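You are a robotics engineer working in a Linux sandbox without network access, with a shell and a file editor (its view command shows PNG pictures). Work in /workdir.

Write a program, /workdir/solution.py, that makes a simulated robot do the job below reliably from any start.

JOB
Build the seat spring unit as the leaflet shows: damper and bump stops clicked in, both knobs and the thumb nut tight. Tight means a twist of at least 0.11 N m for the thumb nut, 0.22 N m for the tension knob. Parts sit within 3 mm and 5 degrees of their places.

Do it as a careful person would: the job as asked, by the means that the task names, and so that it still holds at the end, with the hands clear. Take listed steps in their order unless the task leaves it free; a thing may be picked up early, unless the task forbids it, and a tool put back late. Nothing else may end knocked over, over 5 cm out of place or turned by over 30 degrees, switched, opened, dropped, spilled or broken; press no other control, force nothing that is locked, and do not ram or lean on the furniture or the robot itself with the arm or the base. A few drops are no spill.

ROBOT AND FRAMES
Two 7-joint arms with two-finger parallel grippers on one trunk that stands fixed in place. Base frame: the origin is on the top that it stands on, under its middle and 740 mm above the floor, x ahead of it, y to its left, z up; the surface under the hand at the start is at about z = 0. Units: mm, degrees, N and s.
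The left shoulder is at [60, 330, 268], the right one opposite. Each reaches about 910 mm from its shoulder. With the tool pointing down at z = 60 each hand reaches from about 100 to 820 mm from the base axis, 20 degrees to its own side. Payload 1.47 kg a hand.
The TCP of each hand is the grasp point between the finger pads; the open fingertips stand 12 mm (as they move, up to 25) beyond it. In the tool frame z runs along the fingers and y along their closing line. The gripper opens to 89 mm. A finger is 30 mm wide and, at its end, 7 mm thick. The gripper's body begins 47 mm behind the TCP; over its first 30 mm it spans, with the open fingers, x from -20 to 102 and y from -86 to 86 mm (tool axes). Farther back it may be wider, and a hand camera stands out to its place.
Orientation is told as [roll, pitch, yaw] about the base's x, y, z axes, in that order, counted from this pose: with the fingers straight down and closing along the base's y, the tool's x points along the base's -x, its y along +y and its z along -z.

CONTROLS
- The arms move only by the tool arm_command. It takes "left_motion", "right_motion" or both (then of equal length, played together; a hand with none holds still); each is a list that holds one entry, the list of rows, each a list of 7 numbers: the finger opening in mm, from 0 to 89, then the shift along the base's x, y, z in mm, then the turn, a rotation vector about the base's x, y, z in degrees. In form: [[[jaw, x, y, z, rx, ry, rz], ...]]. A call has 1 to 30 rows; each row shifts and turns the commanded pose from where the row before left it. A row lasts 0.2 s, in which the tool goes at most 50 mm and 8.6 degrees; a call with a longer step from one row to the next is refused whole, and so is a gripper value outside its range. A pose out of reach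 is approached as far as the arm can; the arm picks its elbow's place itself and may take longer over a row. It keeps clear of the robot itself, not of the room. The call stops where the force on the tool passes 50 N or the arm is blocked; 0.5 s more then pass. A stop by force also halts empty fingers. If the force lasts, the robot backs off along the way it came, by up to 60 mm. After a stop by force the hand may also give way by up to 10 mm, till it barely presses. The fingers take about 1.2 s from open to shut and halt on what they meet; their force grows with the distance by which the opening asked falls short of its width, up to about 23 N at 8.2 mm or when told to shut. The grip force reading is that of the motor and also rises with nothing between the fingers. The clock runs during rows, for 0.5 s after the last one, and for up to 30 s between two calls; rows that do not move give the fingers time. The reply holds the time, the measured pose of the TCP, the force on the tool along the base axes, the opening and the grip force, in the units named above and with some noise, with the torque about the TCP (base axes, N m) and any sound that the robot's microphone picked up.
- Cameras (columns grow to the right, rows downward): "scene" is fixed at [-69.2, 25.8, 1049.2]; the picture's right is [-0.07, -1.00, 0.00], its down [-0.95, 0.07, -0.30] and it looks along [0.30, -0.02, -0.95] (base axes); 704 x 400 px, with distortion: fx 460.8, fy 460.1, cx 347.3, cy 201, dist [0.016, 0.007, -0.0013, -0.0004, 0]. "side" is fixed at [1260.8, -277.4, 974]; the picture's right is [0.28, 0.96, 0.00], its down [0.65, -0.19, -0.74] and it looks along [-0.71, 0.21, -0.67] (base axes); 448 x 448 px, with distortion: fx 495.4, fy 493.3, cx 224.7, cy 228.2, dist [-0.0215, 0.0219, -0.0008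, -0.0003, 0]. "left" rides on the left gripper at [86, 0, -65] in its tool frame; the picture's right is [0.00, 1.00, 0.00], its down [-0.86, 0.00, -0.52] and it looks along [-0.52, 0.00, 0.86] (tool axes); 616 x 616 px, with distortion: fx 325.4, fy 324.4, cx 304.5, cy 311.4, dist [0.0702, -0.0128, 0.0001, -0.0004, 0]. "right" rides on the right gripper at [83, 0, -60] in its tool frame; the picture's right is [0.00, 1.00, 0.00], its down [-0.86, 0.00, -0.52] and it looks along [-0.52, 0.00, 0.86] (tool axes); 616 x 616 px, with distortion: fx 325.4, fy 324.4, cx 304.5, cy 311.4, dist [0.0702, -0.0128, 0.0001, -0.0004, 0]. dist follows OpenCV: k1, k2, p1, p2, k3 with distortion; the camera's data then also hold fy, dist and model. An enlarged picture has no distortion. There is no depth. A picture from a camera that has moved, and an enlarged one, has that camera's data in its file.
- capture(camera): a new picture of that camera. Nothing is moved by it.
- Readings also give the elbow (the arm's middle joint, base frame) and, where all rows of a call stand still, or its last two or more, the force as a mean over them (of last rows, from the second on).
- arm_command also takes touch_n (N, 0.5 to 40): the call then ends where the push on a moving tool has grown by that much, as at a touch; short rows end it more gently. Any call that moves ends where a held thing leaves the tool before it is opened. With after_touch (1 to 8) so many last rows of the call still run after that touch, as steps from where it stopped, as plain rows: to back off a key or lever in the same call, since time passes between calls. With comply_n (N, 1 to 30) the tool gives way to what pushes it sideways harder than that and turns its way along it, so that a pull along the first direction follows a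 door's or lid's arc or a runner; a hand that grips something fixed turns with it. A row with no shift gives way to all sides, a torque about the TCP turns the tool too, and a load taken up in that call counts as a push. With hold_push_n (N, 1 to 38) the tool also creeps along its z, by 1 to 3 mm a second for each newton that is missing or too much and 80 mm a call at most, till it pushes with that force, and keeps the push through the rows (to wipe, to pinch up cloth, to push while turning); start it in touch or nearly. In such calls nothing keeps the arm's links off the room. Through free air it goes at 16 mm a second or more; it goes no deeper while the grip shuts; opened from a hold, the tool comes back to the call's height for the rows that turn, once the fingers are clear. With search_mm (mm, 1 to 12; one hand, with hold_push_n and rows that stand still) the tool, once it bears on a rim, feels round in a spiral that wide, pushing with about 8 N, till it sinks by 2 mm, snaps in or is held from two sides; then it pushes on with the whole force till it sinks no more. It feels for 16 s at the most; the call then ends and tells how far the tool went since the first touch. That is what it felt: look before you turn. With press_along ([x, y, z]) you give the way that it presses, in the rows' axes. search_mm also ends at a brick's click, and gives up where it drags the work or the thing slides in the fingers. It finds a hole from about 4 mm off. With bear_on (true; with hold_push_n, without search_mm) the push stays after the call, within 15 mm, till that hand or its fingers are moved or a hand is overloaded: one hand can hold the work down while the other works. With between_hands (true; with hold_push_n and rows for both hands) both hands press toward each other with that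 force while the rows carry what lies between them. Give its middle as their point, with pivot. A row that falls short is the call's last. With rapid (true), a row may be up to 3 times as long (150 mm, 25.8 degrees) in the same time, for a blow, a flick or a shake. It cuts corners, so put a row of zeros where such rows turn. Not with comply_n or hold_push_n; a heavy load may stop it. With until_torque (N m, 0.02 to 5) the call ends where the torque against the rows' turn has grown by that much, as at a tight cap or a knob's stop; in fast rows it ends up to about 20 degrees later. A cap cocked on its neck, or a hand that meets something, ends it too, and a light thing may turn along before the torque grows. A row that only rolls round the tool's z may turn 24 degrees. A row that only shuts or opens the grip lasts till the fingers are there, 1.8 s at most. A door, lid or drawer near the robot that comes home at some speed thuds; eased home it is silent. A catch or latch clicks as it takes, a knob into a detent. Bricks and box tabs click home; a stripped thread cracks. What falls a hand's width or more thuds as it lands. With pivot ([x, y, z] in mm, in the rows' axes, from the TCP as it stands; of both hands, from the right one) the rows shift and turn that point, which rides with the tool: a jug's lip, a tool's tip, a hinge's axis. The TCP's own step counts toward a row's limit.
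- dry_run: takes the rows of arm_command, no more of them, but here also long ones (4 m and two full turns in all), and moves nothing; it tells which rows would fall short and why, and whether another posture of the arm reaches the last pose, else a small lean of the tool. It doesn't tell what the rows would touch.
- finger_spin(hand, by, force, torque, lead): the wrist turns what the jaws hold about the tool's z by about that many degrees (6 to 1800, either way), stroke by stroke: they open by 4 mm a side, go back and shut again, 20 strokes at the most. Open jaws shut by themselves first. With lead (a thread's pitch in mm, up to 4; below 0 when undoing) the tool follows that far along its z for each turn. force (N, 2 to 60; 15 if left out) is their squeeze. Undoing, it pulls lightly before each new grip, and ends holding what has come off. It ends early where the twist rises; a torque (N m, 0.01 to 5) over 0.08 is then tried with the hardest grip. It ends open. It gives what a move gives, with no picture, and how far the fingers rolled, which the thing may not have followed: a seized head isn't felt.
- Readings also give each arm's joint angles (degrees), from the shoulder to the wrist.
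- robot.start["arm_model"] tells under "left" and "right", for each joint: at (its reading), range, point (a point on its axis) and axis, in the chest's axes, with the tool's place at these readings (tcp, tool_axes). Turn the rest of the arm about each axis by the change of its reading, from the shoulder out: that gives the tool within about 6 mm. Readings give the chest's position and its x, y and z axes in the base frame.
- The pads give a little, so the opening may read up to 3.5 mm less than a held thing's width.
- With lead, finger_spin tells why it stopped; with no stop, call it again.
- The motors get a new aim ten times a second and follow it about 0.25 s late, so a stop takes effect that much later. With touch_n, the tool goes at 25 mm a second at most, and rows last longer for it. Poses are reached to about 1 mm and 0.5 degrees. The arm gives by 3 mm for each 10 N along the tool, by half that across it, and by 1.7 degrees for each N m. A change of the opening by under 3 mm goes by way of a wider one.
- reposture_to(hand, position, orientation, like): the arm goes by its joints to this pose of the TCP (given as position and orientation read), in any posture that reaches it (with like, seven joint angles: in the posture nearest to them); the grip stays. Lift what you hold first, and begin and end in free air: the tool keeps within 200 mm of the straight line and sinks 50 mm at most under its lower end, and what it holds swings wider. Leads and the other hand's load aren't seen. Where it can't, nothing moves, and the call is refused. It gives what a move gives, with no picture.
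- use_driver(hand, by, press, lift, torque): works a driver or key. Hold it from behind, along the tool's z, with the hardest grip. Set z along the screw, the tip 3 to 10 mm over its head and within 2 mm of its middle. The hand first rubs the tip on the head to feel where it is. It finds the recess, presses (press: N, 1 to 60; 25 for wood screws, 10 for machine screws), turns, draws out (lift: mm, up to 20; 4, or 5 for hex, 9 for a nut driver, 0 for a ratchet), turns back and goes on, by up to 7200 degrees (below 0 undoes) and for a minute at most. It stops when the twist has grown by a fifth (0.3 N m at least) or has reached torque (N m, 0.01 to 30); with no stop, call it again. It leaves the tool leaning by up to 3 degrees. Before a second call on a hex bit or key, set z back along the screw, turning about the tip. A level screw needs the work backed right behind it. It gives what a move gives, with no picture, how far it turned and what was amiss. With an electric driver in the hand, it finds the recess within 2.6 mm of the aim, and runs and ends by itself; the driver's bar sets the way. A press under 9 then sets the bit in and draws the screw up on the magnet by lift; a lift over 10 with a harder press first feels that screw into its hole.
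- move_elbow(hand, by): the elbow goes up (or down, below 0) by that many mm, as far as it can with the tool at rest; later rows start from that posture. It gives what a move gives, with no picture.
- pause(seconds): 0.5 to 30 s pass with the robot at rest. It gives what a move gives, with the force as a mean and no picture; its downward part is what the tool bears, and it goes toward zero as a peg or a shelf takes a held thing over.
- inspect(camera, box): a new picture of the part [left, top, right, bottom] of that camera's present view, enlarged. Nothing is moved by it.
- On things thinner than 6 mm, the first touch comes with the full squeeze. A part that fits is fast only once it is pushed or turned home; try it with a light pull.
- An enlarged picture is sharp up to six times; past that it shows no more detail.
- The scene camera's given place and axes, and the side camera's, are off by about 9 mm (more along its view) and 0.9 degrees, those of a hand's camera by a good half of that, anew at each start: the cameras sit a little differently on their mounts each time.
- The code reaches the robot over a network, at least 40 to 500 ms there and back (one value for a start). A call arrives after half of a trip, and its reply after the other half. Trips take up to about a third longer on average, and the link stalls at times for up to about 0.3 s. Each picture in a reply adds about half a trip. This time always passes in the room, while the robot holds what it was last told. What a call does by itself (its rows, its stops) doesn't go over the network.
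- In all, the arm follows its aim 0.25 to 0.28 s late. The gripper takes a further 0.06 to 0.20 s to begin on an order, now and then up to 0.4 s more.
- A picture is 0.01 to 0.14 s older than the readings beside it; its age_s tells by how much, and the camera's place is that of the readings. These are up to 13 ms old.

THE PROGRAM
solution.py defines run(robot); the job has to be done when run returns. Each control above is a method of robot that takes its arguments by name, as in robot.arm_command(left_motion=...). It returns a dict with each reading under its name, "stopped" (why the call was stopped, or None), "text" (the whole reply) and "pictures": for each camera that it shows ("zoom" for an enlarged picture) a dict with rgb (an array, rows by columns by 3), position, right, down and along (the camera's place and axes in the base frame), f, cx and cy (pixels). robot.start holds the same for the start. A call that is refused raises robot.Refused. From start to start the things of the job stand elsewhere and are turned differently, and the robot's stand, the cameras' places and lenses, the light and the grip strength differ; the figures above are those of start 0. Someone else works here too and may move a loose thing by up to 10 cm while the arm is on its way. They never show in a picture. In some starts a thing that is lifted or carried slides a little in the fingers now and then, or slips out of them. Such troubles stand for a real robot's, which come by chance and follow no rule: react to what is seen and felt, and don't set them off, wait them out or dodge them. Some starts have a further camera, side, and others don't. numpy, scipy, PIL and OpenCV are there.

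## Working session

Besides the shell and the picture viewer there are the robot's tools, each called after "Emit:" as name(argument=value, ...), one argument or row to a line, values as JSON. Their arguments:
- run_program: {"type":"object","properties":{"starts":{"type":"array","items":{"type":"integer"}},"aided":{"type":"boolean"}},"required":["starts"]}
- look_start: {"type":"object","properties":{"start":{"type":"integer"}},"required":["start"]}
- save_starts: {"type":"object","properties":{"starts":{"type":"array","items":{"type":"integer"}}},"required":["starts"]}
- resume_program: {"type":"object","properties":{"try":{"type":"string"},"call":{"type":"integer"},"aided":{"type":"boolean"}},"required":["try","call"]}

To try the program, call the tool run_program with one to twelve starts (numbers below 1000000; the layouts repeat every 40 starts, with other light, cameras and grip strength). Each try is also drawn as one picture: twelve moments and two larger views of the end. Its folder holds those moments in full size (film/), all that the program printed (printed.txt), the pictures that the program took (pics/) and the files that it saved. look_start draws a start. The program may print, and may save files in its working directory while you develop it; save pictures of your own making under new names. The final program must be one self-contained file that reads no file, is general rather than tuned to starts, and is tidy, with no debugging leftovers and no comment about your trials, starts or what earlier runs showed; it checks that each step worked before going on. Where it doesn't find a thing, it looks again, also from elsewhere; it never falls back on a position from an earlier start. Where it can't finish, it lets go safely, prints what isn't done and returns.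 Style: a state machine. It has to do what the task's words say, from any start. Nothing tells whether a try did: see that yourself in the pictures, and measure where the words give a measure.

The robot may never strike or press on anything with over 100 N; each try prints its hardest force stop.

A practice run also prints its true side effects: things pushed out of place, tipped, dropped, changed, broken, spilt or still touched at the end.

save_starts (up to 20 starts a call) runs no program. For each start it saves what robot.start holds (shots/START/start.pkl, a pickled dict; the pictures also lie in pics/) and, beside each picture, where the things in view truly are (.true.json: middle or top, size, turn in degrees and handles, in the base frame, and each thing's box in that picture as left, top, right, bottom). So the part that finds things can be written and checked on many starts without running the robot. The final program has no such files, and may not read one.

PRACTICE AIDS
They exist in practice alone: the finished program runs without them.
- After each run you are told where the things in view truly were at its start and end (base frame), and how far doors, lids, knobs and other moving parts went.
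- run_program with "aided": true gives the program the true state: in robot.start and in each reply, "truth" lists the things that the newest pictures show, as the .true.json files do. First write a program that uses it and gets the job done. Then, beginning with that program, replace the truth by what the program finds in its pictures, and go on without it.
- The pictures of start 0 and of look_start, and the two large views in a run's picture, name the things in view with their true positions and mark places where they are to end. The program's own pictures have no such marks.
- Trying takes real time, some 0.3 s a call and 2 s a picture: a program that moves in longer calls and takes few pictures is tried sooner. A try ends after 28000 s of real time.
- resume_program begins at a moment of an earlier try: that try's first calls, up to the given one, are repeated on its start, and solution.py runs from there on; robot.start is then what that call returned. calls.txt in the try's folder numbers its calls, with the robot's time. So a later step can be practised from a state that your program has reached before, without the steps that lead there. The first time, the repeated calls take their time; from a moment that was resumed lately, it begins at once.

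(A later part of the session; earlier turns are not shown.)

```bash
cd /workdir; cat src/e_arm.py
```

```text
# ---------------------------------------------------------------- the arms

WIDE = 89


def finger_tip(width):
    """How far the fingertips stand beyond the TCP at this opening."""
    return np.sqrt(55 ** 2 - (width / 2 - 9.5) ** 2) - 30


def finger_spheres(width):
    """Spheres (x, y, z, radius) that fill the fingers, in the tool's frame."""
    tip, half = finger_tip(width), width / 2
    one = [(x, half + 3.5, tip - back, 3.5) for x in (-12, -6, 0, 6, 12) for back in (3, 8)]
    one += [(x, half + 7, tip - back, 7) for x in (-9, 0, 9) for back in (17, 26, 35)]
    return np.r_[one, np.multiply(one, [1, -1, 1, 1])]


def hand_spheres(width):
    """Spheres that fill the hand behind the fingers."""
    knuckle = [np.interp(width, (0, 45, WIDE), column) for column in ((53, 73, 88), (-38, -51, -70))]
    link = np.linspace((width / 2 + 11, finger_tip(width) - 44), np.subtract(knuckle, (12, 0)), 3)
    link = np.r_[link, np.linspace(link[-1], (40, -100), 3)[1:]]
    spheres = [(x, side * y, z, 12) for x in (-6, 6) for side in (-1, 1) for y, z in link]
    spheres += [(x, y, -57, 10) for x in (-11, 0, 11) for y in (-28, -14, 0, 14, 28)]
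    spheres += [(0, y, z, r) for y in (-24, 0, 24) for z, r in ((-80, 26), (-110, 31), (-140, 36))]
    spheres += [(0, 0, -175, 44), (-44, 0, -95, 19), (-44, 0, -112, 19)]
    return np.array(spheres)


def placed(poses, spheres):
    """The centres of the spheres for each of the poses."""
    return np.einsum("nij,kj->nki", poses[:, :3, :3], spheres[:, :3]) + poses[:, None, :3, 3]


class Chain:
    """The kinematics of one arm, worked out for many postures at once; joint angles are in radians."""

    def __init__(self, model, chest, side):
        self.side, self.rest, self.limits = side, np.radians(model["at"]), np.radians(model["range"])
        self.points, self.axes = apply(chest, model["point"]), unit(np.array(model["axis"])) @ chest[:3, :3].T
        self.tool = pose(apply(chest, model["tcp"]))
        self.tool[:3, :3] = chest[:3, :3] @ Rotation.from_matrix(np.transpose(model["tool_axes"])).as_matrix()
        self.shoulder, self.crosses = self.points[1], np.cross(np.eye(3), self.axes[:, None])

    def forward(self, joints):
        """The tool's poses, and a point and the axis of each joint."""
        frames, points, axes = np.tile(np.eye(4), (len(joints), 1, 1)), [], []
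        angles = (joints - self.rest).T[..., None, None]
        for point, axis, cross, angle in zip(self.points, self.axes, self.crosses, angles):
            points.append(frames[:, :3, :3] @ point + frames[:, :3, 3])
            axes.append(frames[:, :3, :3] @ axis)
            frames[:, :3, :3] = frames[:, :3, :3] @ (
                np.eye(3) + np.sin(angle) * cross + (1 - np.cos(angle)) * (cross @ cross))
            frames[:, :3, 3] = points[-1] - frames[:, :3, :3] @ point
        return frames @ self.tool, np.stack(points, 1), np.stack(axes, 1)

    def solve(self, poses, seed=None):
        """Postures with the elbow up for the tool poses, and whether each is reached with room to spare."""
        if seed is None:
            out = poses[:, :3, 3] - 200 * poses[:, :3, 2] - self.shoulder
            azimuth = np.arctan2(out[:, 1], out[:, 0])
            yaw = np.arctan2(-poses[:, 1, 0] - poses[:, 0, 1], poses[:, 1, 1] - poses[:, 0, 0])
            seed = np.tile(np.radians([0, 0, 0, 110, 0, 70, 0.0]), (len(poses), 1))
            seed[:, 0] = -self.side * azimuth
            seed[:, 6] = wrap(self.side * (yaw - azimuth) - np.pi, 2 * np.pi)
        joints = np.array(np.broadcast_to(seed, (len(poses), 7)))
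        miss, busy = np.zeros(len(poses)), np.arange(len(poses))
        for _ in range(25):
            tools, points, axes = self.forward(joints[busy])
            turn = Rotation.from_matrix(poses[busy, :3, :3] @ tools[:, :3, :3].transpose(0, 2, 1)).as_rotvec()
            error = np.c_[(poses[busy, :3, 3] - tools[:, :3, 3]) / 300, turn, -0.03 * joints[busy, 2]]
            slopes = np.concatenate([np.cross(axes, tools[:, None, :3, 3] - points) / 300, axes,
                                     np.zeros((len(busy), 7, 1)) + 0.03 * np.eye(7)[:, 2:3]], 2)
            step = np.linalg.solve(slopes @ slopes.transpose(0, 2, 1) + 2e-4 * np.eye(7), slopes @ error[..., None])
            size = abs(step).max(1)
            joints[busy] = np.clip(joints[busy] + step[..., 0] * np.minimum(1, 0.4 / (size + 1e-9)), *self.limits.T)
            miss[busy] = 300 * np.linalg.norm(error[:, :6], axis=1)
            busy = busy[size[:, 0] > 1e-3]
            if not len(busy):
                break
        return joints, (miss < 1) & (self.spare(joints) > 8) & (self.stretch(joints) < 647.5)

    def spare(self, joints):
        """How many degrees the nearest joint is from the end of its range; those of the elbow count double."""
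        return np.degrees(np.minimum(joints - self.limits[:, 0], self.limits[:, 1] - joints) * [1, 1, 1, 2, 1, 1, 1]).min(1)

    def stretch(self, joints):
        """The distance of the wrist from the shoulder."""
        return np.linalg.norm(self.forward(joints)[1][:, 5] - self.shoulder, axis=1)

    def spheres(self, joints):
        """The centres and radii of spheres that fill the arm from the elbow to the hand."""
        tools, points, axes = self.forward(joints)
        elbow, wrist, flange = points[:, 3], points[:, 5], tools[:, :3, 3] - 225 * tools[:, :3, 2]
        forearm = [elbow + share * (wrist - elbow) for share in (0.25, 0.5, 0.75)]
        return np.stack([elbow, *forearm, wrist, flange], 1), np.array([75, 70, 62, 62, 66, 52.0])


class Arm:
    """One arm with its hand and camera. It moves clear of the things that it is told of."""

    def __init__(self, robot, name, things):
        start = robot.start
        chest = pose(start["chest position"])
        chest[:3, :3] = np.transpose(start["chest axes"])
        self.robot, self.name, self.things, self.side = robot, name, things, 1 if name == "left" else -1
        self.chain = Chain(start["arm_model"][name], chest, self.side)
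        self.column = Thing("arm's foot", COLUMN, pose(self.chain.shoulder * [1, 1, 0]))
        things.append(self.column)
        self.other, self.load, self.hold, self.jaw, self.sounds = None, None, None, WIDE, ""
        self.read(start)
        picture = start["pictures"][name]
        camera = pose(picture["position"])
        camera[:3, :3] = Rotation.from_matrix(np.transpose([picture[k] for k in ("right", "down", "along")])).as_matrix()
        self.aim, self.mount, self.white = self.pose, inverse(self.pose) @ camera, np.ones(3)
        self.parked, self.keep_out, self.barred = False, self.outline(), []

    def read(self, reply):
        roll, pitch, yaw = reply[f"{self.name}_orientation"]
        self.pose = tool_pose(reply[f"{self.name}_position"], yaw, pitch, roll)
        self.joints = np.radians(reply[f"{self.name}_joint angles"])
        self.width, self.force = reply[f"{self.name}_width"], np.array(reply[f"{self.name}_ft_force"])
        self.text, self.stopped = reply["text"], reply["stopped"]
        self.sounds += str(reply.get("heard", ""))
        if self.load:
            self.load.pose = self.pose @ self.hold

    def call(self, control, **arguments):
        try:
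            self.read(getattr(self.robot, control)(**arguments))
        except self.robot.Refused as refusal:
            raise Declined(f"{control} was refused: {refusal}") from refusal
        if self.load and (self.width < 8 or "left the tool" in str(self.stopped)):
            self.load = None
            raise Trouble("the part slipped out of the fingers")

    # Moving

    def rows(self, goal, step=40, turn=7):
        """Rows that take the aim straight to the goal."""
        shift, rotation = goal[:3, 3] - self.aim[:3, 3], turn_between(self.aim, goal)
        count = int(np.ceil(max(np.linalg.norm(shift) / step, np.linalg.norm(rotation) / turn, 1e-6)))
        return [[float(self.jaw), *(shift / count).tolist(), *(rotation / count).tolist()]] * count

    def still(self, count):
        return [[float(self.jaw)] + [0.0] * 6] * count

    def play(self, rows, **options):
        """Plays the rows; tells whether they all ran."""
        for first in range(0, len(rows), 30):
            self.call("arm_command", **{f"{self.name}_motion": [rows[first:first + 30]]}, **options)
            if self.stopped:
                break
        return not self.stopped

    def glide(self, goal, step=40, **options):
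        """Goes straight to the goal; tells whether it got there without a stop."""
        arrived = self.play(self.rows(goal, step) + self.still(1), **options)
        self.aim = goal if arrived and np.linalg.norm(goal[:3, 3] - self.pose[:3, 3]) < 4 else self.pose
        return arrived

    def settle(self, axes=(1, 1, 0)):
        """Makes up for what the tool, or its load, is off its aim; the arm takes its aims in whole millimetres."""
        point = self.hold[:3, 3] if self.load else np.zeros(3)
        for _ in range(2):
            miss = (apply(self.aim, point) - apply(self.pose, point)) * axes
            if abs(miss).max() > 0.7:
                self.play([[float(self.jaw), *np.round(miss).tolist(), 0.0, 0.0, 0.0]] + self.still(2))

    def lift(self, by, step=40, **options):
        """Goes straight up, or down; tells whether it got there without a stop."""
        return self.glide(shifted(self.aim, (self.pose[2, 3] + by - self.aim[2, 3]) * Z), step, **options)

    def grip(self, jaw):
        if jaw != self.jaw:
            self.jaw = jaw
            self.play(self.still(2))

    def hand(self, jaw):
        """Spheres that fill the whole hand with its camera."""
        camera = apply(self.mount, -13 * Z)
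        stalk = np.c_[np.linspace(camera, (36, 0, -128), 4), (23, 14, 14, 14)]
        return np.r_[finger_spheres(jaw), hand_spheres(jaw), stalk]

    def lowest(self, tools, jaw):
        """The height of the hand's lowest point for each of the tool poses."""
        hand = self.hand(jaw)
        return (placed(tools, hand)[..., 2] - hand[:, 3]).min(1)

    def room(self, joints, jaw, skip=()):
        """For each posture, how far the arm and the hand keep from the things and from the other arm."""
        things = [thing for thing in self.things if thing is not self.load and thing not in skip]
        tools, hand = self.chain.forward(joints)[0], self.hand(jaw)
        centres, (links, girths) = placed(tools, hand), self.chain.spheres(joints)
        gap = np.minimum(clearance(things, centres, hand[:, 3]),
                         clearance([thing for thing in things if thing is not self.column], links, girths))
        gap = np.minimum(gap, (links[..., 2] - girths).min(1))
        gap = np.minimum(gap, (np.linalg.norm(links[..., :2] - POLE.middle[:2], axis=2) - girths).min(1) - 68)
        centres, radii = np.concatenate([centres, links], 1), np.r_[hand[:, 3], girths]
        for centre, radius in zip(*self.other.keep_out):
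            gap = np.minimum(gap, (np.linalg.norm(centres - centre, axis=2) - radii).min(1) - radius)
        return gap

    def outline(self):
        """A few spheres round this arm as it stands, with the margin that the robot keeps from itself."""
        centres, radii = self.chain.spheres(self.joints[None])
        more = [(centres[0, 0] + self.chain.shoulder) / 2, *apply(self.pose, [(0, 0, -30), (25, 0, -110)])]
        foot = self.chain.shoulder - np.outer((0, 60, 120), Z)
        return np.r_[centres[0], more, foot], np.r_[radii, 80, 70, 95, 100, 100, 100] + 25

    def raised(self, joints, height):
        """A posture near the given one with the TCP at least this high, or None."""
        tool = self.chain.forward(joints[None])[0][0]
        if tool[2, 3] >= height:
            return joints
        out = (tool[:3, 3] - self.chain.shoulder) * [1, 1, 0]
        pulls = (0, -60, -120, -180) if np.linalg.norm(out) > 260 else (120, 180, 60, 0)
        tries = np.array([shifted(tool, pull * unit(out) + (height - tool[2, 3]) * Z) for pull in pulls])
        postures, fine = self.chain.solve(tries, joints)
        return postures[fine.argmax()] if fine.any() else None

    def margins(self, joints):
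        """For each posture, how far the arm and its load keep from everything, and how high they are."""
        gap, tools = self.room(joints, self.jaw), self.chain.forward(joints)[0]
        low = self.lowest(tools, self.jaw)
        if self.load:
            points = placed(tools @ self.hold, self.load.shape.spheres)
            gap = np.minimum(gap, clearance([t for t in self.things if t is not self.load], points, np.ones(1)))
            low = np.minimum(low, points[..., 2].min(1))
        return gap, low

    def passable(self, path, margin):
        """Whether the postures keep so far from everything, and high, but for the two ends."""
        steps = np.linalg.norm(np.diff(placed(self.chain.forward(path)[0], 80 * np.eye(3)), axis=0), axis=2).max(1)
        gone = np.r_[0, np.cumsum(steps)]

        def enough(values, slope, plenty):
            ramp = np.minimum(values[0] + slope * gone, values[-1] + slope * (gone[-1] - gone))
            return (values >= np.minimum(ramp - 10 * slope - 1, plenty)).all()

        gap, low = self.margins(path)
        return enough(gap, 0.15, margin) and enough(low, 0.3, 90)

    def sidesteps(self, joints):
        """Postures near the given one that have the most room round them."""
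        steps = [(*aside, up) for far in (50, 120) for aside in circle(far, count=8) for up in (0, 50, 130)]
        postures, fine = self.chain.solve(np.array([pose(step) for step in steps]) @ self.chain.forward(joints[None])[0], joints)
        room = np.min([self.margins(joints + share * (postures - joints))[0] for share in (0.2, 0.4, 0.7, 1)], 0)
        return postures[fine][np.argsort(-room[fine])[:8]]

    def ways(self, goal):
        """Gives lists of postures by which the arm might get to the goal posture, the lowest and plainest first."""
        lifted = [[self.raised(end, height) for end in (self.joints, goal)] for height in (0, 170, 230, 300, 370, 430)]
        lifted = [pair for pair in lifted if pair[0] is not None and pair[1] is not None]
        yield from lifted
        detours, fine = self.chain.solve(np.array([self.around(azimuth, reach, 400) for azimuth in (0, -30, 35)
                                                   for reach in (420, 300)]))
        for detour, (first, last) in itertools.product(detours[fine], lifted):
            yield first, np.r_[detour[:6], (first[6] + last[6]) / 2], last
        for detour in detours[fine][:4:2]:
            for first in self.sidesteps(self.joints):
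                yield first, np.r_[detour[:6], first[6]], lifted[-1][1]
            for last in self.sidesteps(goal):
                yield lifted[-1][0], np.r_[detour[:6], last[6]], last

    def route(self, goal, margin=22):
        """Postures that lead to the goal posture and keep so far from everything, or None."""
        for way in self.ways(goal):
            hops, path = [], []
            for a, b in itertools.pairwise([self.joints, *way, goal]):
                sweep = np.degrees(abs(b - a) * [1, 1, 1, 1, 0.6, 0.6, 0.4]).max()
                hops += list(np.linspace(a, b, int(np.ceil(sweep / 70)) + 1)[1:])
                path += list(np.linspace(a, b, int(sweep / 1.5) + 2))
            if self.passable(np.array(path), margin):
                return hops
        return None

    def swing(self, goal, joints=None):
        """Goes to the goal through free air, once the other arm is out of the way."""
        self.other.park()
        self.travel(goal, joints)

    def travel(self, goal, joints=None):
        if joints is None:
            (joints,), (fine,) = self.chain.solve(goal[None])
            if not fine:
                raise Trouble(f"out of the {self.name} arm's reach")
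        hops = self.route(joints)
        hops = self.route(joints, 8) if hops is None else hops
        if hops is None:
            raise Trouble(f"no free way for the {self.name} arm")
        self.parked = False
        for k, hop in enumerate(hops):
            self.hop(goal if k == len(hops) - 1 else self.chain.forward(hop[None])[0][0], hop)

    def hop(self, tool, joints):
        """Goes to the posture by the joints; where the robot declines that, in a straight line if that is free."""
        angles = Rotation.from_matrix(tool[:3, :3] * [-1, 1, -1]).as_euler("xyz", degrees=True)
        try:
            self.call("reposture_to", hand=self.name, position=tool[:3, 3].tolist(), orientation=angles.tolist(),
                      like=np.degrees(joints).tolist())
            self.aim = self.pose if self.stopped else tool
        except Declined:
            note("declined", tool[:3, 3], np.degrees(joints))
            self.barred.append(joints)
            shares = np.linspace(0, 1, 40)
            line = np.array([pose(self.pose[:3, 3] + share * (tool - self.pose)[:3, 3], share * turn_between(self.pose, tool))
                             @ shifted(self.pose, -self.pose[:3, 3]) for share in shares])
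            postures, fine = self.chain.solve(line, self.joints + shares[:, None] * (joints - self.joints))
            if not (fine[1:].all() and self.passable(postures, 10) and self.glide(tool) and self.aim is tool):
                raise
        if self.stopped:
            raise Trouble(f"the {self.name} arm was stopped: {self.stopped}")

    def around(self, azimuth, reach, height, pitch=0.0):
        """A tool pose told from the shoulder, with the azimuth counted toward the arm's own side."""
        place = self.chain.shoulder * [1, 1, 0] + apply(pose(turn=self.side * azimuth * Z), [reach, 0, height])
        return tool_pose(place, self.side * (azimuth + 90), pitch)

    def park(self):
        """Takes the arm out of the other one's way."""
        if not self.parked:
            self.travel(self.around(75, 420, 520))
            self.parked, self.keep_out = True, self.outline()

    def strain(self, joints):
        """A cost for postures near the end of a joint's range or of the arm's reach, or near the robot's own body."""
        cost = np.maximum(40 - self.chain.spare(joints), 0) / 20 + np.maximum(self.chain.stretch(joints) - 615, 0) / 15
        links, girths = self.chain.spheres(joints)
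        hand = self.hand(0)[-16:]
        centres = np.concatenate([links, placed(self.chain.forward(joints)[0], hand)], 1)
        for axis, least in ((self.other.chain.shoulder, 160), (POLE.middle, 85)):
            gaps = np.linalg.norm((centres - axis)[..., :2], axis=2) - np.r_[girths, hand[:, 3]]
            cost += np.maximum(least - gaps.min(1), 0) / 5
        for barred in self.barred:
            cost += np.maximum(12 - np.degrees(abs(joints - barred)[:, :4]).max(1), 0)
        return cost

    def ease(self, tools):
        """The least strain with which the arm gets to one of the tool poses."""
        joints, fine = self.chain.solve(tools)
        return self.strain(joints)[fine].min(initial=np.inf)

    # Looking

    def viewpoint(self, point, distance, yaw=None, pitch=0.0):
        """A free pose near the wished one that sees the point, with its posture and its cost; or None."""
        tries = np.array(list(itertools.product(range(0, 360, 20), (-30, -15, 0, 15, 30), (1, 1.3, 1.7))))
        tools = np.array([tool_pose((0, 0, 0), turn, lean) for turn, lean, _ in tries])
        cameras = tools @ self.mount
        eyes = point - cameras[:, :3, 2] * distance * tries[:, 2:]
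        tools[:, :3, 3] = eyes - cameras[:, :3, 3]
        joints, fine = self.chain.solve(tools)
        cost = self.strain(joints) + abs(tries[:, 1] - pitch) / 20 + 3 * (tries[:, 2] - 1)
        cost += abs(joints - self.joints).sum(1) / 4 if yaw is None else abs(wrap(tries[:, 0] - yaw)) / 25
        fine &= (self.room(joints, self.jaw) > 25) & (self.lowest(tools, self.jaw) > 125) & (tools[:, 0, 3] > 60)
        for k in sorted(np.flatnonzero(fine), key=lambda k: cost[k]):
            start = point + 45 * unit(eyes[k] - point) + np.c_[circle(12, count=4), np.zeros(4)]
            if not any(thing.hides(start, eyes[k]).any() for thing in self.things if thing.shape.high[2] > 200):
                if self.route(joints[k]) is None:
                    continue
                return tools[k], joints[k], cost[k]
        return None

    def look(self, point=None, size=None):
        """A picture from the hand's camera; with a point, an enlarged one of so many mm round it."""
        if point is None:
            picture = self.robot.capture(camera=self.name)["pictures"][self.name]
        else:
            whole = self.robot.start["pictures"][self.name]
            local = apply(inverse(self.pose @ self.mount), point)
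            middle = local[:2] / local[2] * whole["f"] + [whole["cx"], whole["cy"]]
            width = len(whole["rgb"])
            half = np.clip(size / 2 / local[2] * whole["f"], width / 12, width / 2)
            middle = np.clip(middle, half, width - half)
            box = np.round(np.r_[middle - half, middle + half]).astype(int).tolist()
            picture = self.robot.inspect(camera=self.name, box=box)["pictures"]["zoom"]
        return View(picture, self)
```

```bash
cd /workdir; cat src/f_find.py
```

```text
# ---------------------------------------------------------------- finding things

CELL = 3
GRID = np.stack(np.meshgrid(np.arange(-120, 1100, CELL), np.arange(-950, 950, CELL)), -1).astype(float)


def level(x):
    """The pose of a thing that stands at x[0], x[1] on the table and is turned by x[2]."""
    return pose([x[0], x[1], 0], x[2] * Z)


def from_above(view, layer, free, height):
    """A layer of the picture as it lies on the grid at this height, and where the view shows the grid."""
    pixels = view.project(np.dstack([GRID, np.full(GRID.shape[:2], height)])).astype(np.float32)
    return [cv2.remap(image.astype(np.float32), pixels, None, cv2.INTER_LINEAR) for image in (layer, free)]


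def stencil(weigh, reach, yaw):
    """Weights on the grid's cells round a thing with this yaw; weigh(points) tells them in its own frame."""
    steps = np.arange(-(reach // CELL), reach // CELL + 1) * CELL
    points = np.stack(np.meshgrid(steps, steps, [0.0]), -1).reshape(-1, 3)
    return weigh(apply(pose(turn=-yaw * Z), points)).reshape(len(steps), -1).astype(np.float32)


def peaks(scores, yaws, count, apart):
    """The best few (score, x, y, yaw) from one score map for each yaw."""
    best, found = np.max(scores, 0), []
    for _ in range(count):
        cell = np.unravel_index(best.argmax(), best.shape)
        found.append((best[cell], *GRID[cell], yaws[np.argmax([score[cell] for score in scores])]))
        best[np.linalg.norm(GRID - GRID[cell], axis=2) < apart] = -np.inf
    return found


def base_pattern(points):
    """How bright the base looks from above: a dark plate with a bright ring between two labels."""
    x, y = abs(points[:, :2].T)
    bright = ((x < 35) & (abs(y - 38) < 6.5)) | (abs(np.hypot(x, y) - 16) < 3)
    pattern = np.where(bright, 2.0, np.where((x < 140) & (y < 50), -1, 1)) * ((x < 158) & (y < 68))
    return (pattern - pattern.sum() / (pattern != 0).sum() * (pattern != 0)) / abs(pattern).sum()


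def fit_base(view, guess, reach):
    """The base's pose in one view, with its height left free to take up the camera's error, and its support."""
    middle = apply(guess, PLATE_TOP * Z)
    outline = Outline(view, BASE, guess)
    if outline.share_seen < 0.5:
        return guess, 0.0
    guess = shifted(guess, view.on_level([view.project(middle) + outline.best_shift(reach)], PLATE_TOP)[0] - middle)
    x, support = align([view], BASE, lambda x, _: shifted(guess, x[:3]) @ pose(turn=x[3:]), [15, 15, 15, 0.6, 0.6, 3],
                       [10, 8, 6, 4, 3, 2, 1.5])
    return shifted(guess, x[:3]) @ pose(turn=x[3:]), support


def find_base(views):
    """The base's likeliest pose, or None."""
    yaws, found = np.arange(0, 180, 6), []
    stencils = [stencil(base_pattern, 172, yaw) for yaw in yaws]
    for view in views:
        brightness = np.log(view.rgb.mean(2) + 20)
        plan, seen = from_above(view, np.clip(brightness - np.median(brightness[view.free()]), -0.6, 0.4), view.free(), 12)
        for _, *x in peaks([cv2.filter2D(plan * seen, -1, weights) for weights in stencils], yaws, 2, 60):
            found.append((fit_base(view, level(x), 6)[1], level(x)))
    support, place = max(found, key=lambda pair: pair[0])
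    return place if support > 0.5 else None


def calibrate(arm, views, base):
    """Corrects the arm's camera mount and colour from views of the base; gives the base's pose and the support."""
    seen = [(view, *fit_base(view, base, 25)) for view in views]
    seen = [(view, place) for view, place, support in seen if support > 0.45]
    if not seen:
        return base, 0.0
    slopes = np.vstack([np.c_[np.eye(3, 2), -view.pose[:3, :3]] for view, _ in seen] + [np.c_[np.zeros((3, 2)), 0.15 * np.eye(3)]])
    misses = np.concatenate([place[:3, 3] - base[:3, 3] for _, place in seen] + [np.zeros(3)])
    coarse = np.linalg.lstsq(slopes, misses, rcond=None)[0]
    turn = np.median([wrap(bearing(place[:, 0]) - bearing(base[:, 0])) for _, place in seen])
    mount = arm.mount @ pose(coarse[2:])
    arm.mount = mount

    def model(x, view):
        return view.pose @ inverse(view.tool @ mount @ pose(x[3:6], x[6:9])) @ base @ level(x)

    x, support = align([view for view, _ in seen], BASE, model, [5, 5, 1, 5, 5, 5, 0.6, 0.6, 0.6], [5, 4, 3, 2, 1.5, 1, 0.7],
                       start=np.r_[coarse[:2] @ base[:2, :2], turn, np.zeros(6)])
    arm.mount, base = mount @ pose(x[3:6], x[6:9]), base @ level(x)
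    around = apply(base, np.c_[plate(330, 150, 50), np.zeros(8)])
    around = np.vstack([np.linspace(a, b, 15) for a, b in zip(around, np.roll(around, 1, 0))])
    colours = np.vstack([np.exp(view.sample(view.project(around)[view.shows(view.project(around)) & ~view.behind_hand(around)], 2)) - 40
                         for view, _ in seen])
    arm.white = np.median(colours / colours[:, 1:2], 0)
    return base, support


def refit_base(view, base, unit_parts, things):
    """The base's pose in this view: near where it was or, if it does not fit there, wherever it has been pushed."""
    fixed = [thing for thing in things if thing not in unit_parts]

    def fit(guess, spread, reaches):
        riders = [Thing(t.name, t.shape, guess @ inverse(base) @ t.pose) for t in unit_parts if t.shape is not BASE]
        return refine([view], BASE, guess, fixed + riders, spread, reaches)

    place, support = fit(base, [2, 2, 0, 0, 0, 0.3], [3, 2, 1.2, 0.8])
    note("base support", support)
    if support > 0.5:
        return place
    guesses = [slid(view, BASE, base @ pose(turn=yaw * Z), fixed, reach) for yaw in range(-30, 31, 3) for reach in (25, 110)]
    guesses = sorted(guesses, key=lambda pair: -pair[1])[:5]
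    place, support = max((fit(guess, [6, 6, 0, 0, 0, 3], [8, 5, 3, 2, 1.2, 0.8]) for guess, _ in guesses), key=lambda pair: pair[1])
    return place if support > 0.6 else base


def leaflet_pose(base, x):
    """The leaflet's pose, told from the base: on which side, how far off, how far along and how much turned."""
    return base @ pose(turn=x[0] * Z) @ level(x[1:]) @ pose(turn=90 * X)


def find_leaflet(views, base):
    """The pose of the leaflet, which stands beside the base and faces it, or None."""
    rim = np.vstack([np.c_[line_points(a, b, 20)[:, :2], np.tile(unit(b - a)[::-1] * [1, -1], (len(line_points(a, b, 20)), 1))]
                     for a, b in zip(BOARD.solids[0].outline, np.roll(BOARD.solids[0].outline, -1, 0))])
    bands = [apply(BOARD_IN_LEAFLET, np.c_[rim[:, :2] + out * rim[:, 2:], np.zeros(len(rim))]) for out in (-7, 12, -50)]
    tries = np.array(list(itertools.product((90, -90), range(60, 260, 8), range(-200, 201, 12), range(-28, 29, 4))))
    places = np.array([leaflet_pose(base, x) for x in tries])
    total, count = np.zeros(len(tries)), np.zeros(len(tries))
    for view in views:
        grey = np.log(view.rgb.mean(2).astype(np.float32) + 20)
        paper = cv2.blur(cv2.dilate(grey, np.ones((3, 3))), (3, 3))
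        printed = cv2.blur(np.minimum(cv2.dilate(grey, np.ones((7, 7))) - grey, 0.4), (21, 21))
        inner, outer, deep = (view.project(placed(places, band)).astype(np.float32) for band in bands)
        pick = functools.partial(cv2.remap, map2=None, interpolation=cv2.INTER_NEAREST)
        seen = pick(np.float32(view.free()), inner) * pick(np.float32(view.free()), outer)
        total += (seen * (np.clip(pick(paper, inner) - pick(paper, outer), -0.25, 0.25) + pick(printed, deep))).sum(1)
        count += seen.sum(1)
    best = tries[(total / (count + 40)).argmax()]
    x, support = align(views, BOARD, lambda x, _: leaflet_pose(base, [best[0], *x]) @ BOARD_IN_LEAFLET, [10, 10, 4],
                       [14, 10, 7, 5, 3], start=best[1:])
    return leaflet_pose(base, [best[0], *x]) if support > 0.3 else None


def colour_map(views, colour, height, things):
    """For each cell of the grid, how much the views show this colour there; steep, close views count most."""
    total, count = 0.0, 0.0
    for view in views:
        free, weight = view.free(things), view.worth(np.dstack([GRID, 0 * GRID[..., 0]])) ** 5
        layer, seen = from_above(view, view.coloured(colour) & free, free, height)
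        total, count = total + weight * layer, count + weight * seen
    return total / np.maximum(count, 0.3 ** 5)


def spots(views, shape, colour, things, yaws=(0,), count=6):
    """Where patches of this colour lie that are about as large as the shape, as (score, x, y, yaw)."""
    height = shape.high[2] if colour == "white" else min(0.6 * shape.high[2], 40)

    def weigh(points):
        gap = np.min([shape.distance(points + z * Z, 15) for z in np.linspace(1, shape.high[2] - 1, 5)], 0)
        inside, ring = gap < 0.5, (gap > 5) & (gap < 14) & (np.linalg.norm(points, axis=1) > shape.high[1])
        return inside / inside.sum() - 0.7 * ring / ring.sum()

    layer = colour_map(views, colour, height, things)
    scores = [cv2.filter2D(layer, -1, stencil(weigh, np.hypot(*shape.high[:2]) + 15, yaw)) for yaw in yaws]
    return [spot for spot in peaks(scores, yaws, count, shape.high[1] + 10) if spot[0] > 0.1]


def overlap(views, shape, place, colour, things):
    """How well the shape covers the patch of this colour that it lies on, from 0 to 1."""
    both = bare = beside = 0.0
    points, middle = apply(place, shape.spheres[::3, :3]), apply(place, shape.middle)
    higher = [Thing(thing.name, piece, thing.pose) for thing in things for piece in thing.shape.pieces
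              if apply(thing.pose, piece.corners)[:, 2].max() > middle[2] + 2]
    for view in views:
        scale = view.scale(middle)
        inside, patch = view.silhouette(shape, place), view.coloured(colour)
        around = (cv2.dilate(inside, np.ones((int(20 * scale) + 1,) * 2)) > inside) & view.free(things)
        front = [thing for thing in higher if thing.hides(points, view.eye).any()]
        inside = (inside > 0) & view.free(front)
        both += (inside & patch).sum() / scale ** 2
        bare += (inside & ~patch).sum() / scale ** 2
        beside += (around & patch).sum() / scale ** 2
    share = 0.4 if colour == "white" else 0.6 if shape is DAMPER.shape else 1  # of the thing that shows its colour
    return both / (max(both, share * (both + bare), 200) + beside)


def resting(kind, place, tilt, heading, floor=0.0):
    """The pose of a part that lies on the floor with its core over the place and its top toward the heading."""
    turn = pose(turn=heading * Z) @ pose(turn=tilt * Y)
    lowest = min(apply(turn, hull)[:, 2].min() for hull in kind.shape.hulls)
    return shifted(turn, np.r_[place[:2] - apply(turn, kind.core)[:2], floor - lowest])


def refine(views, shape, place, things, spread, reaches):
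    """Fits the pose: shifts along the base's axes and turns about them, round the shape's middle."""
    middle = apply(place, shape.middle)

    def model(x, _=None):
        return pose(middle + x[:3], x[3:]) @ shifted(place, -middle)

    x, support = align(views, shape, model, np.maximum(spread, 1e-3), reaches, things)
    return model(x), support


def slid(view, shape, place, things, reach):
    """Slides the shape over the table to where its outline fits the view best; gives the pose and the contrast."""
    middle, outline = apply(place, shape.middle), Outline(view, shape, place, things)
    if len(outline.points) < 12:
        return place, 0.0
    shift = outline.best_shift(reach)
    contrast = outline.contrast((outline.pixels + shift)[:, None], 0.6 * outline.scale).mean()
    return shifted(place, view.on_level([view.project(middle) + shift], middle[2])[0] - middle), contrast


def showing(views, point, things, count=3):
    """The best few views that show the point."""
    ranked = sorted(views, key=lambda view: -view.worth(point))
    return list(itertools.islice((view for view in ranked if view.sees(point[None], things)[0]), count))


def judged(views, kind, place, things, spread, reaches=(4, 3, 2, 1.2, 0.8)):
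    """A part's fitted pose, and how well its edges and its colour bear that out, from 0 to 1."""
    place, support = refine(views, kind.shape, place, things, spread, reaches)
    return place, np.sqrt(support * overlap(views, kind.shape, place, kind.colour, things))


def floors_at(place, things):
    """The heights on which a part near this place may lie."""
    flat = [thing for thing in things if thing.shape in (BASE, RACK, REST)]
    return [0] + [top for top in (PLATE_TOP, RACK.high[2])
                  if clearance(flat, np.array([[[*place[:2], top - 2]]]), np.zeros(1))[0] < 3.9]


def examine(views, kind, place, things, anyhow):
    """How a round part lies near this place, upright on the table or anyhow: its pose and how well that fits."""
    views = showing(views, np.r_[place[:2], min(0.8 * kind.shape.high[2], 40) + max(floors_at(place, things))], things)
    if not views:
        return None, 0.0
    tries = []
    for floor, tilt in itertools.product(floors_at(place, things), (0, *kind.tilts)) if anyhow else [(0, 0)]:
        for heading in range(0, 360, 20) if tilt % 180 else (0, 20, 40) if kind is KNOB else (0,):
            guess, contrast = slid(views[0], kind.shape, resting(kind, place, tilt, heading, floor), things, 14)
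            tries.append((contrast + overlap(views, kind.shape, guess, kind.colour, things) + (tilt == 0), tilt, guess))
    found = []
    for _, tilt, guess in sorted(tries, key=lambda entry: -entry[0])[:8]:
        guess, score = judged(views, kind, guess, things, [4, 4, 0, 0, 0, 10 * (tilt % 180 > 0 or kind is KNOB)])
        found.append((guess, score - 0.05 * (tilt > 0)))
        if anyhow and len(views) > 1:
            guess, score = judged(views, kind, guess, things, [4, 4, 6, 10, 10, 10], (7, 5, 4, 3, 2, 1.2, 0.8))
            found.append((guess, score - 0.1))
    return max(found, key=lambda pair: pair[1])


def examine_bracket(views, place, things):
    """How the bracket lies near this pose, flat or tilted on its rest: its pose and how well that fits."""
    shape = BRACKET.shape
    views = showing(views, apply(place, shape.middle), things)
    if not views:
        return None, 0.0
    found = []
    for along, roll in itertools.product((0, -12, 12), (0, -20, 20)):
        guess = level([*apply(place, along * X)[:2], bearing(place[:, 0])]) @ pose(turn=roll * X)
        guess, _ = slid(views[0], shape, shifted(guess, (4 + abs(roll) / 3) * Z), things, 8)
        found.append(judged(views, BRACKET, guess, things, [6, 6, 5, 8, 8, 4], (8, 6, 4, 3, 2, 1.2)))
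    place, score = max(found, key=lambda pair: pair[1])
    if apply(place, shape.corners[::2])[:, 2].max() < 4:
        return judged(views, BRACKET, level([*place[:2, 3], bearing(place[:, 0])]), things, [3, 3, 0, 0, 0, 2])
    return place, score


def off_table(views, place, things):
    """Whether the views show the floor round this place rather than the table's grey."""
    ring = np.c_[np.r_[circle(40), circle(55)] + place[:2], np.zeros(64)]
    grey, floor, seen = 0, 0, 0
    for view in showing(views, np.r_[place[:2], 10], things):
        columns, rows = view.project(ring)[view.sees(ring, things)].astype(int).T
        _, saturation, value = (layer[rows, columns] for layer in view.hsv)
        grey += ((saturation < 0.07) & (abs(value - 0.9) < 0.35)).sum()
        floor += ((saturation > 0.08) & (saturation < 0.3) & (value > 0.4)).sum()
        seen += len(rows)
    return grey < 0.4 * seen or floor > 0.3 * seen


def find_furniture(views, name, shape, colour, things):
    """The rack or the bracket's rest as a thing, or None."""
    found = []
    for _, *x in spots(views, shape, colour, things, np.arange(0, 180, 5), 3):
        near = showing(views, level(x)[:3, 3] + 20 * Z, things)
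        place, support = refine(near, shape, level(x), things, [8, 8, 0, 0, 0, 5], [10, 7, 5, 3, 2])
        found.append((np.sqrt(support * overlap(near, shape, place, colour, things)), Thing(name, shape, place)))
    score, thing = max(found, key=lambda pair: pair[0], default=(0, None))
    return thing if score > 0.4 else None


def find_parts(views, kind, count, things, blanks, least):
    """Up to so many loose parts of this kind that score no less than the least, none of them at the blank places."""
    alike = dict(white=(BASE, RACK), yellow=(REST,), orange=(REST,)).get(kind.colour, ())
    screens = [thing for thing in things if thing.shape in alike or thing.shape not in (BASE, RACK, REST)]
    yaws, found = np.arange(0, 180, 5) if kind is BRACKET else (0,), []
    for _, *x in spots(views, kind.shape, kind.colour, screens, yaws, 2 if kind is BRACKET else 7):
        if any(np.linalg.norm(blank[:2] - x[:2]) < 15 for blank in blanks):
            continue
        if kind is BRACKET:
            place, score = examine_bracket(views, level(x), things)
        elif kind is DAMPER or len(floors_at(x, things)) > 1 or not off_table(views, x, things):
            place, score = examine(views, kind, np.array(x), things, False)
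            if 0.12 < score < 0.6 and sum(known > 0.6 for known, _ in found) < count:
                place, score = examine(views, kind, np.array(x), things, True)
        else:
            continue
        if score > least:
            part = Thing(kind.name, kind.shape, place, kind)
            part.sure = score > 0.55 and part.tilt < 3 and abs(place[2, 3]) < 2
            part.score = score
            found.append((score, part))
    parts = []
    for _, part in sorted(found, key=lambda pair: -pair[0]):
        if all(np.linalg.norm(part.middle - other.middle) > 1.5 * kind.shape.high[1] for other in parts):
            parts.append(part)
    return parts[:count]


def find_hold(view, kind, hold, things):
    """How the part really sits in the fingers, given how it was taken; and how well that is borne out."""
    pivot = apply(hold, (kind.band[1] - 6) * Z)

    def model(x, _=None):
        return view.tool @ pose(pivot + x[:3], x[3:]) @ shifted(hold, -pivot)

    spread, down = [2, 0.7, 2, 1, 3, 1], -view.tool[2, :3] * [1, 0, 1]
    x, support = align([view], kind.shape, model, spread, [3, 2, 1.2, 0.8, 0.5], things)
    for slide, turn in itertools.product((0, 5, 11, 18), (0, 12, -12, 25, -25)) if support < 0.6 else ():
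        x, support = max((x, support), align([view], kind.shape, model, [4, 0.7, 4, 1, 8, 1], [6, 4, 3, 2, 1.2, 0.8, 0.5],
                                             things, np.r_[slide * down, turn * Y]), key=lambda pair: pair[1])
    sight = unit(pivot - view.arm.mount[:3, 3])  # the picture tells little about the place along this line
    x[:3] -= np.clip(x[0] / sight[0], -1, 1) * sight
    return inverse(view.tool) @ model(x), support
```

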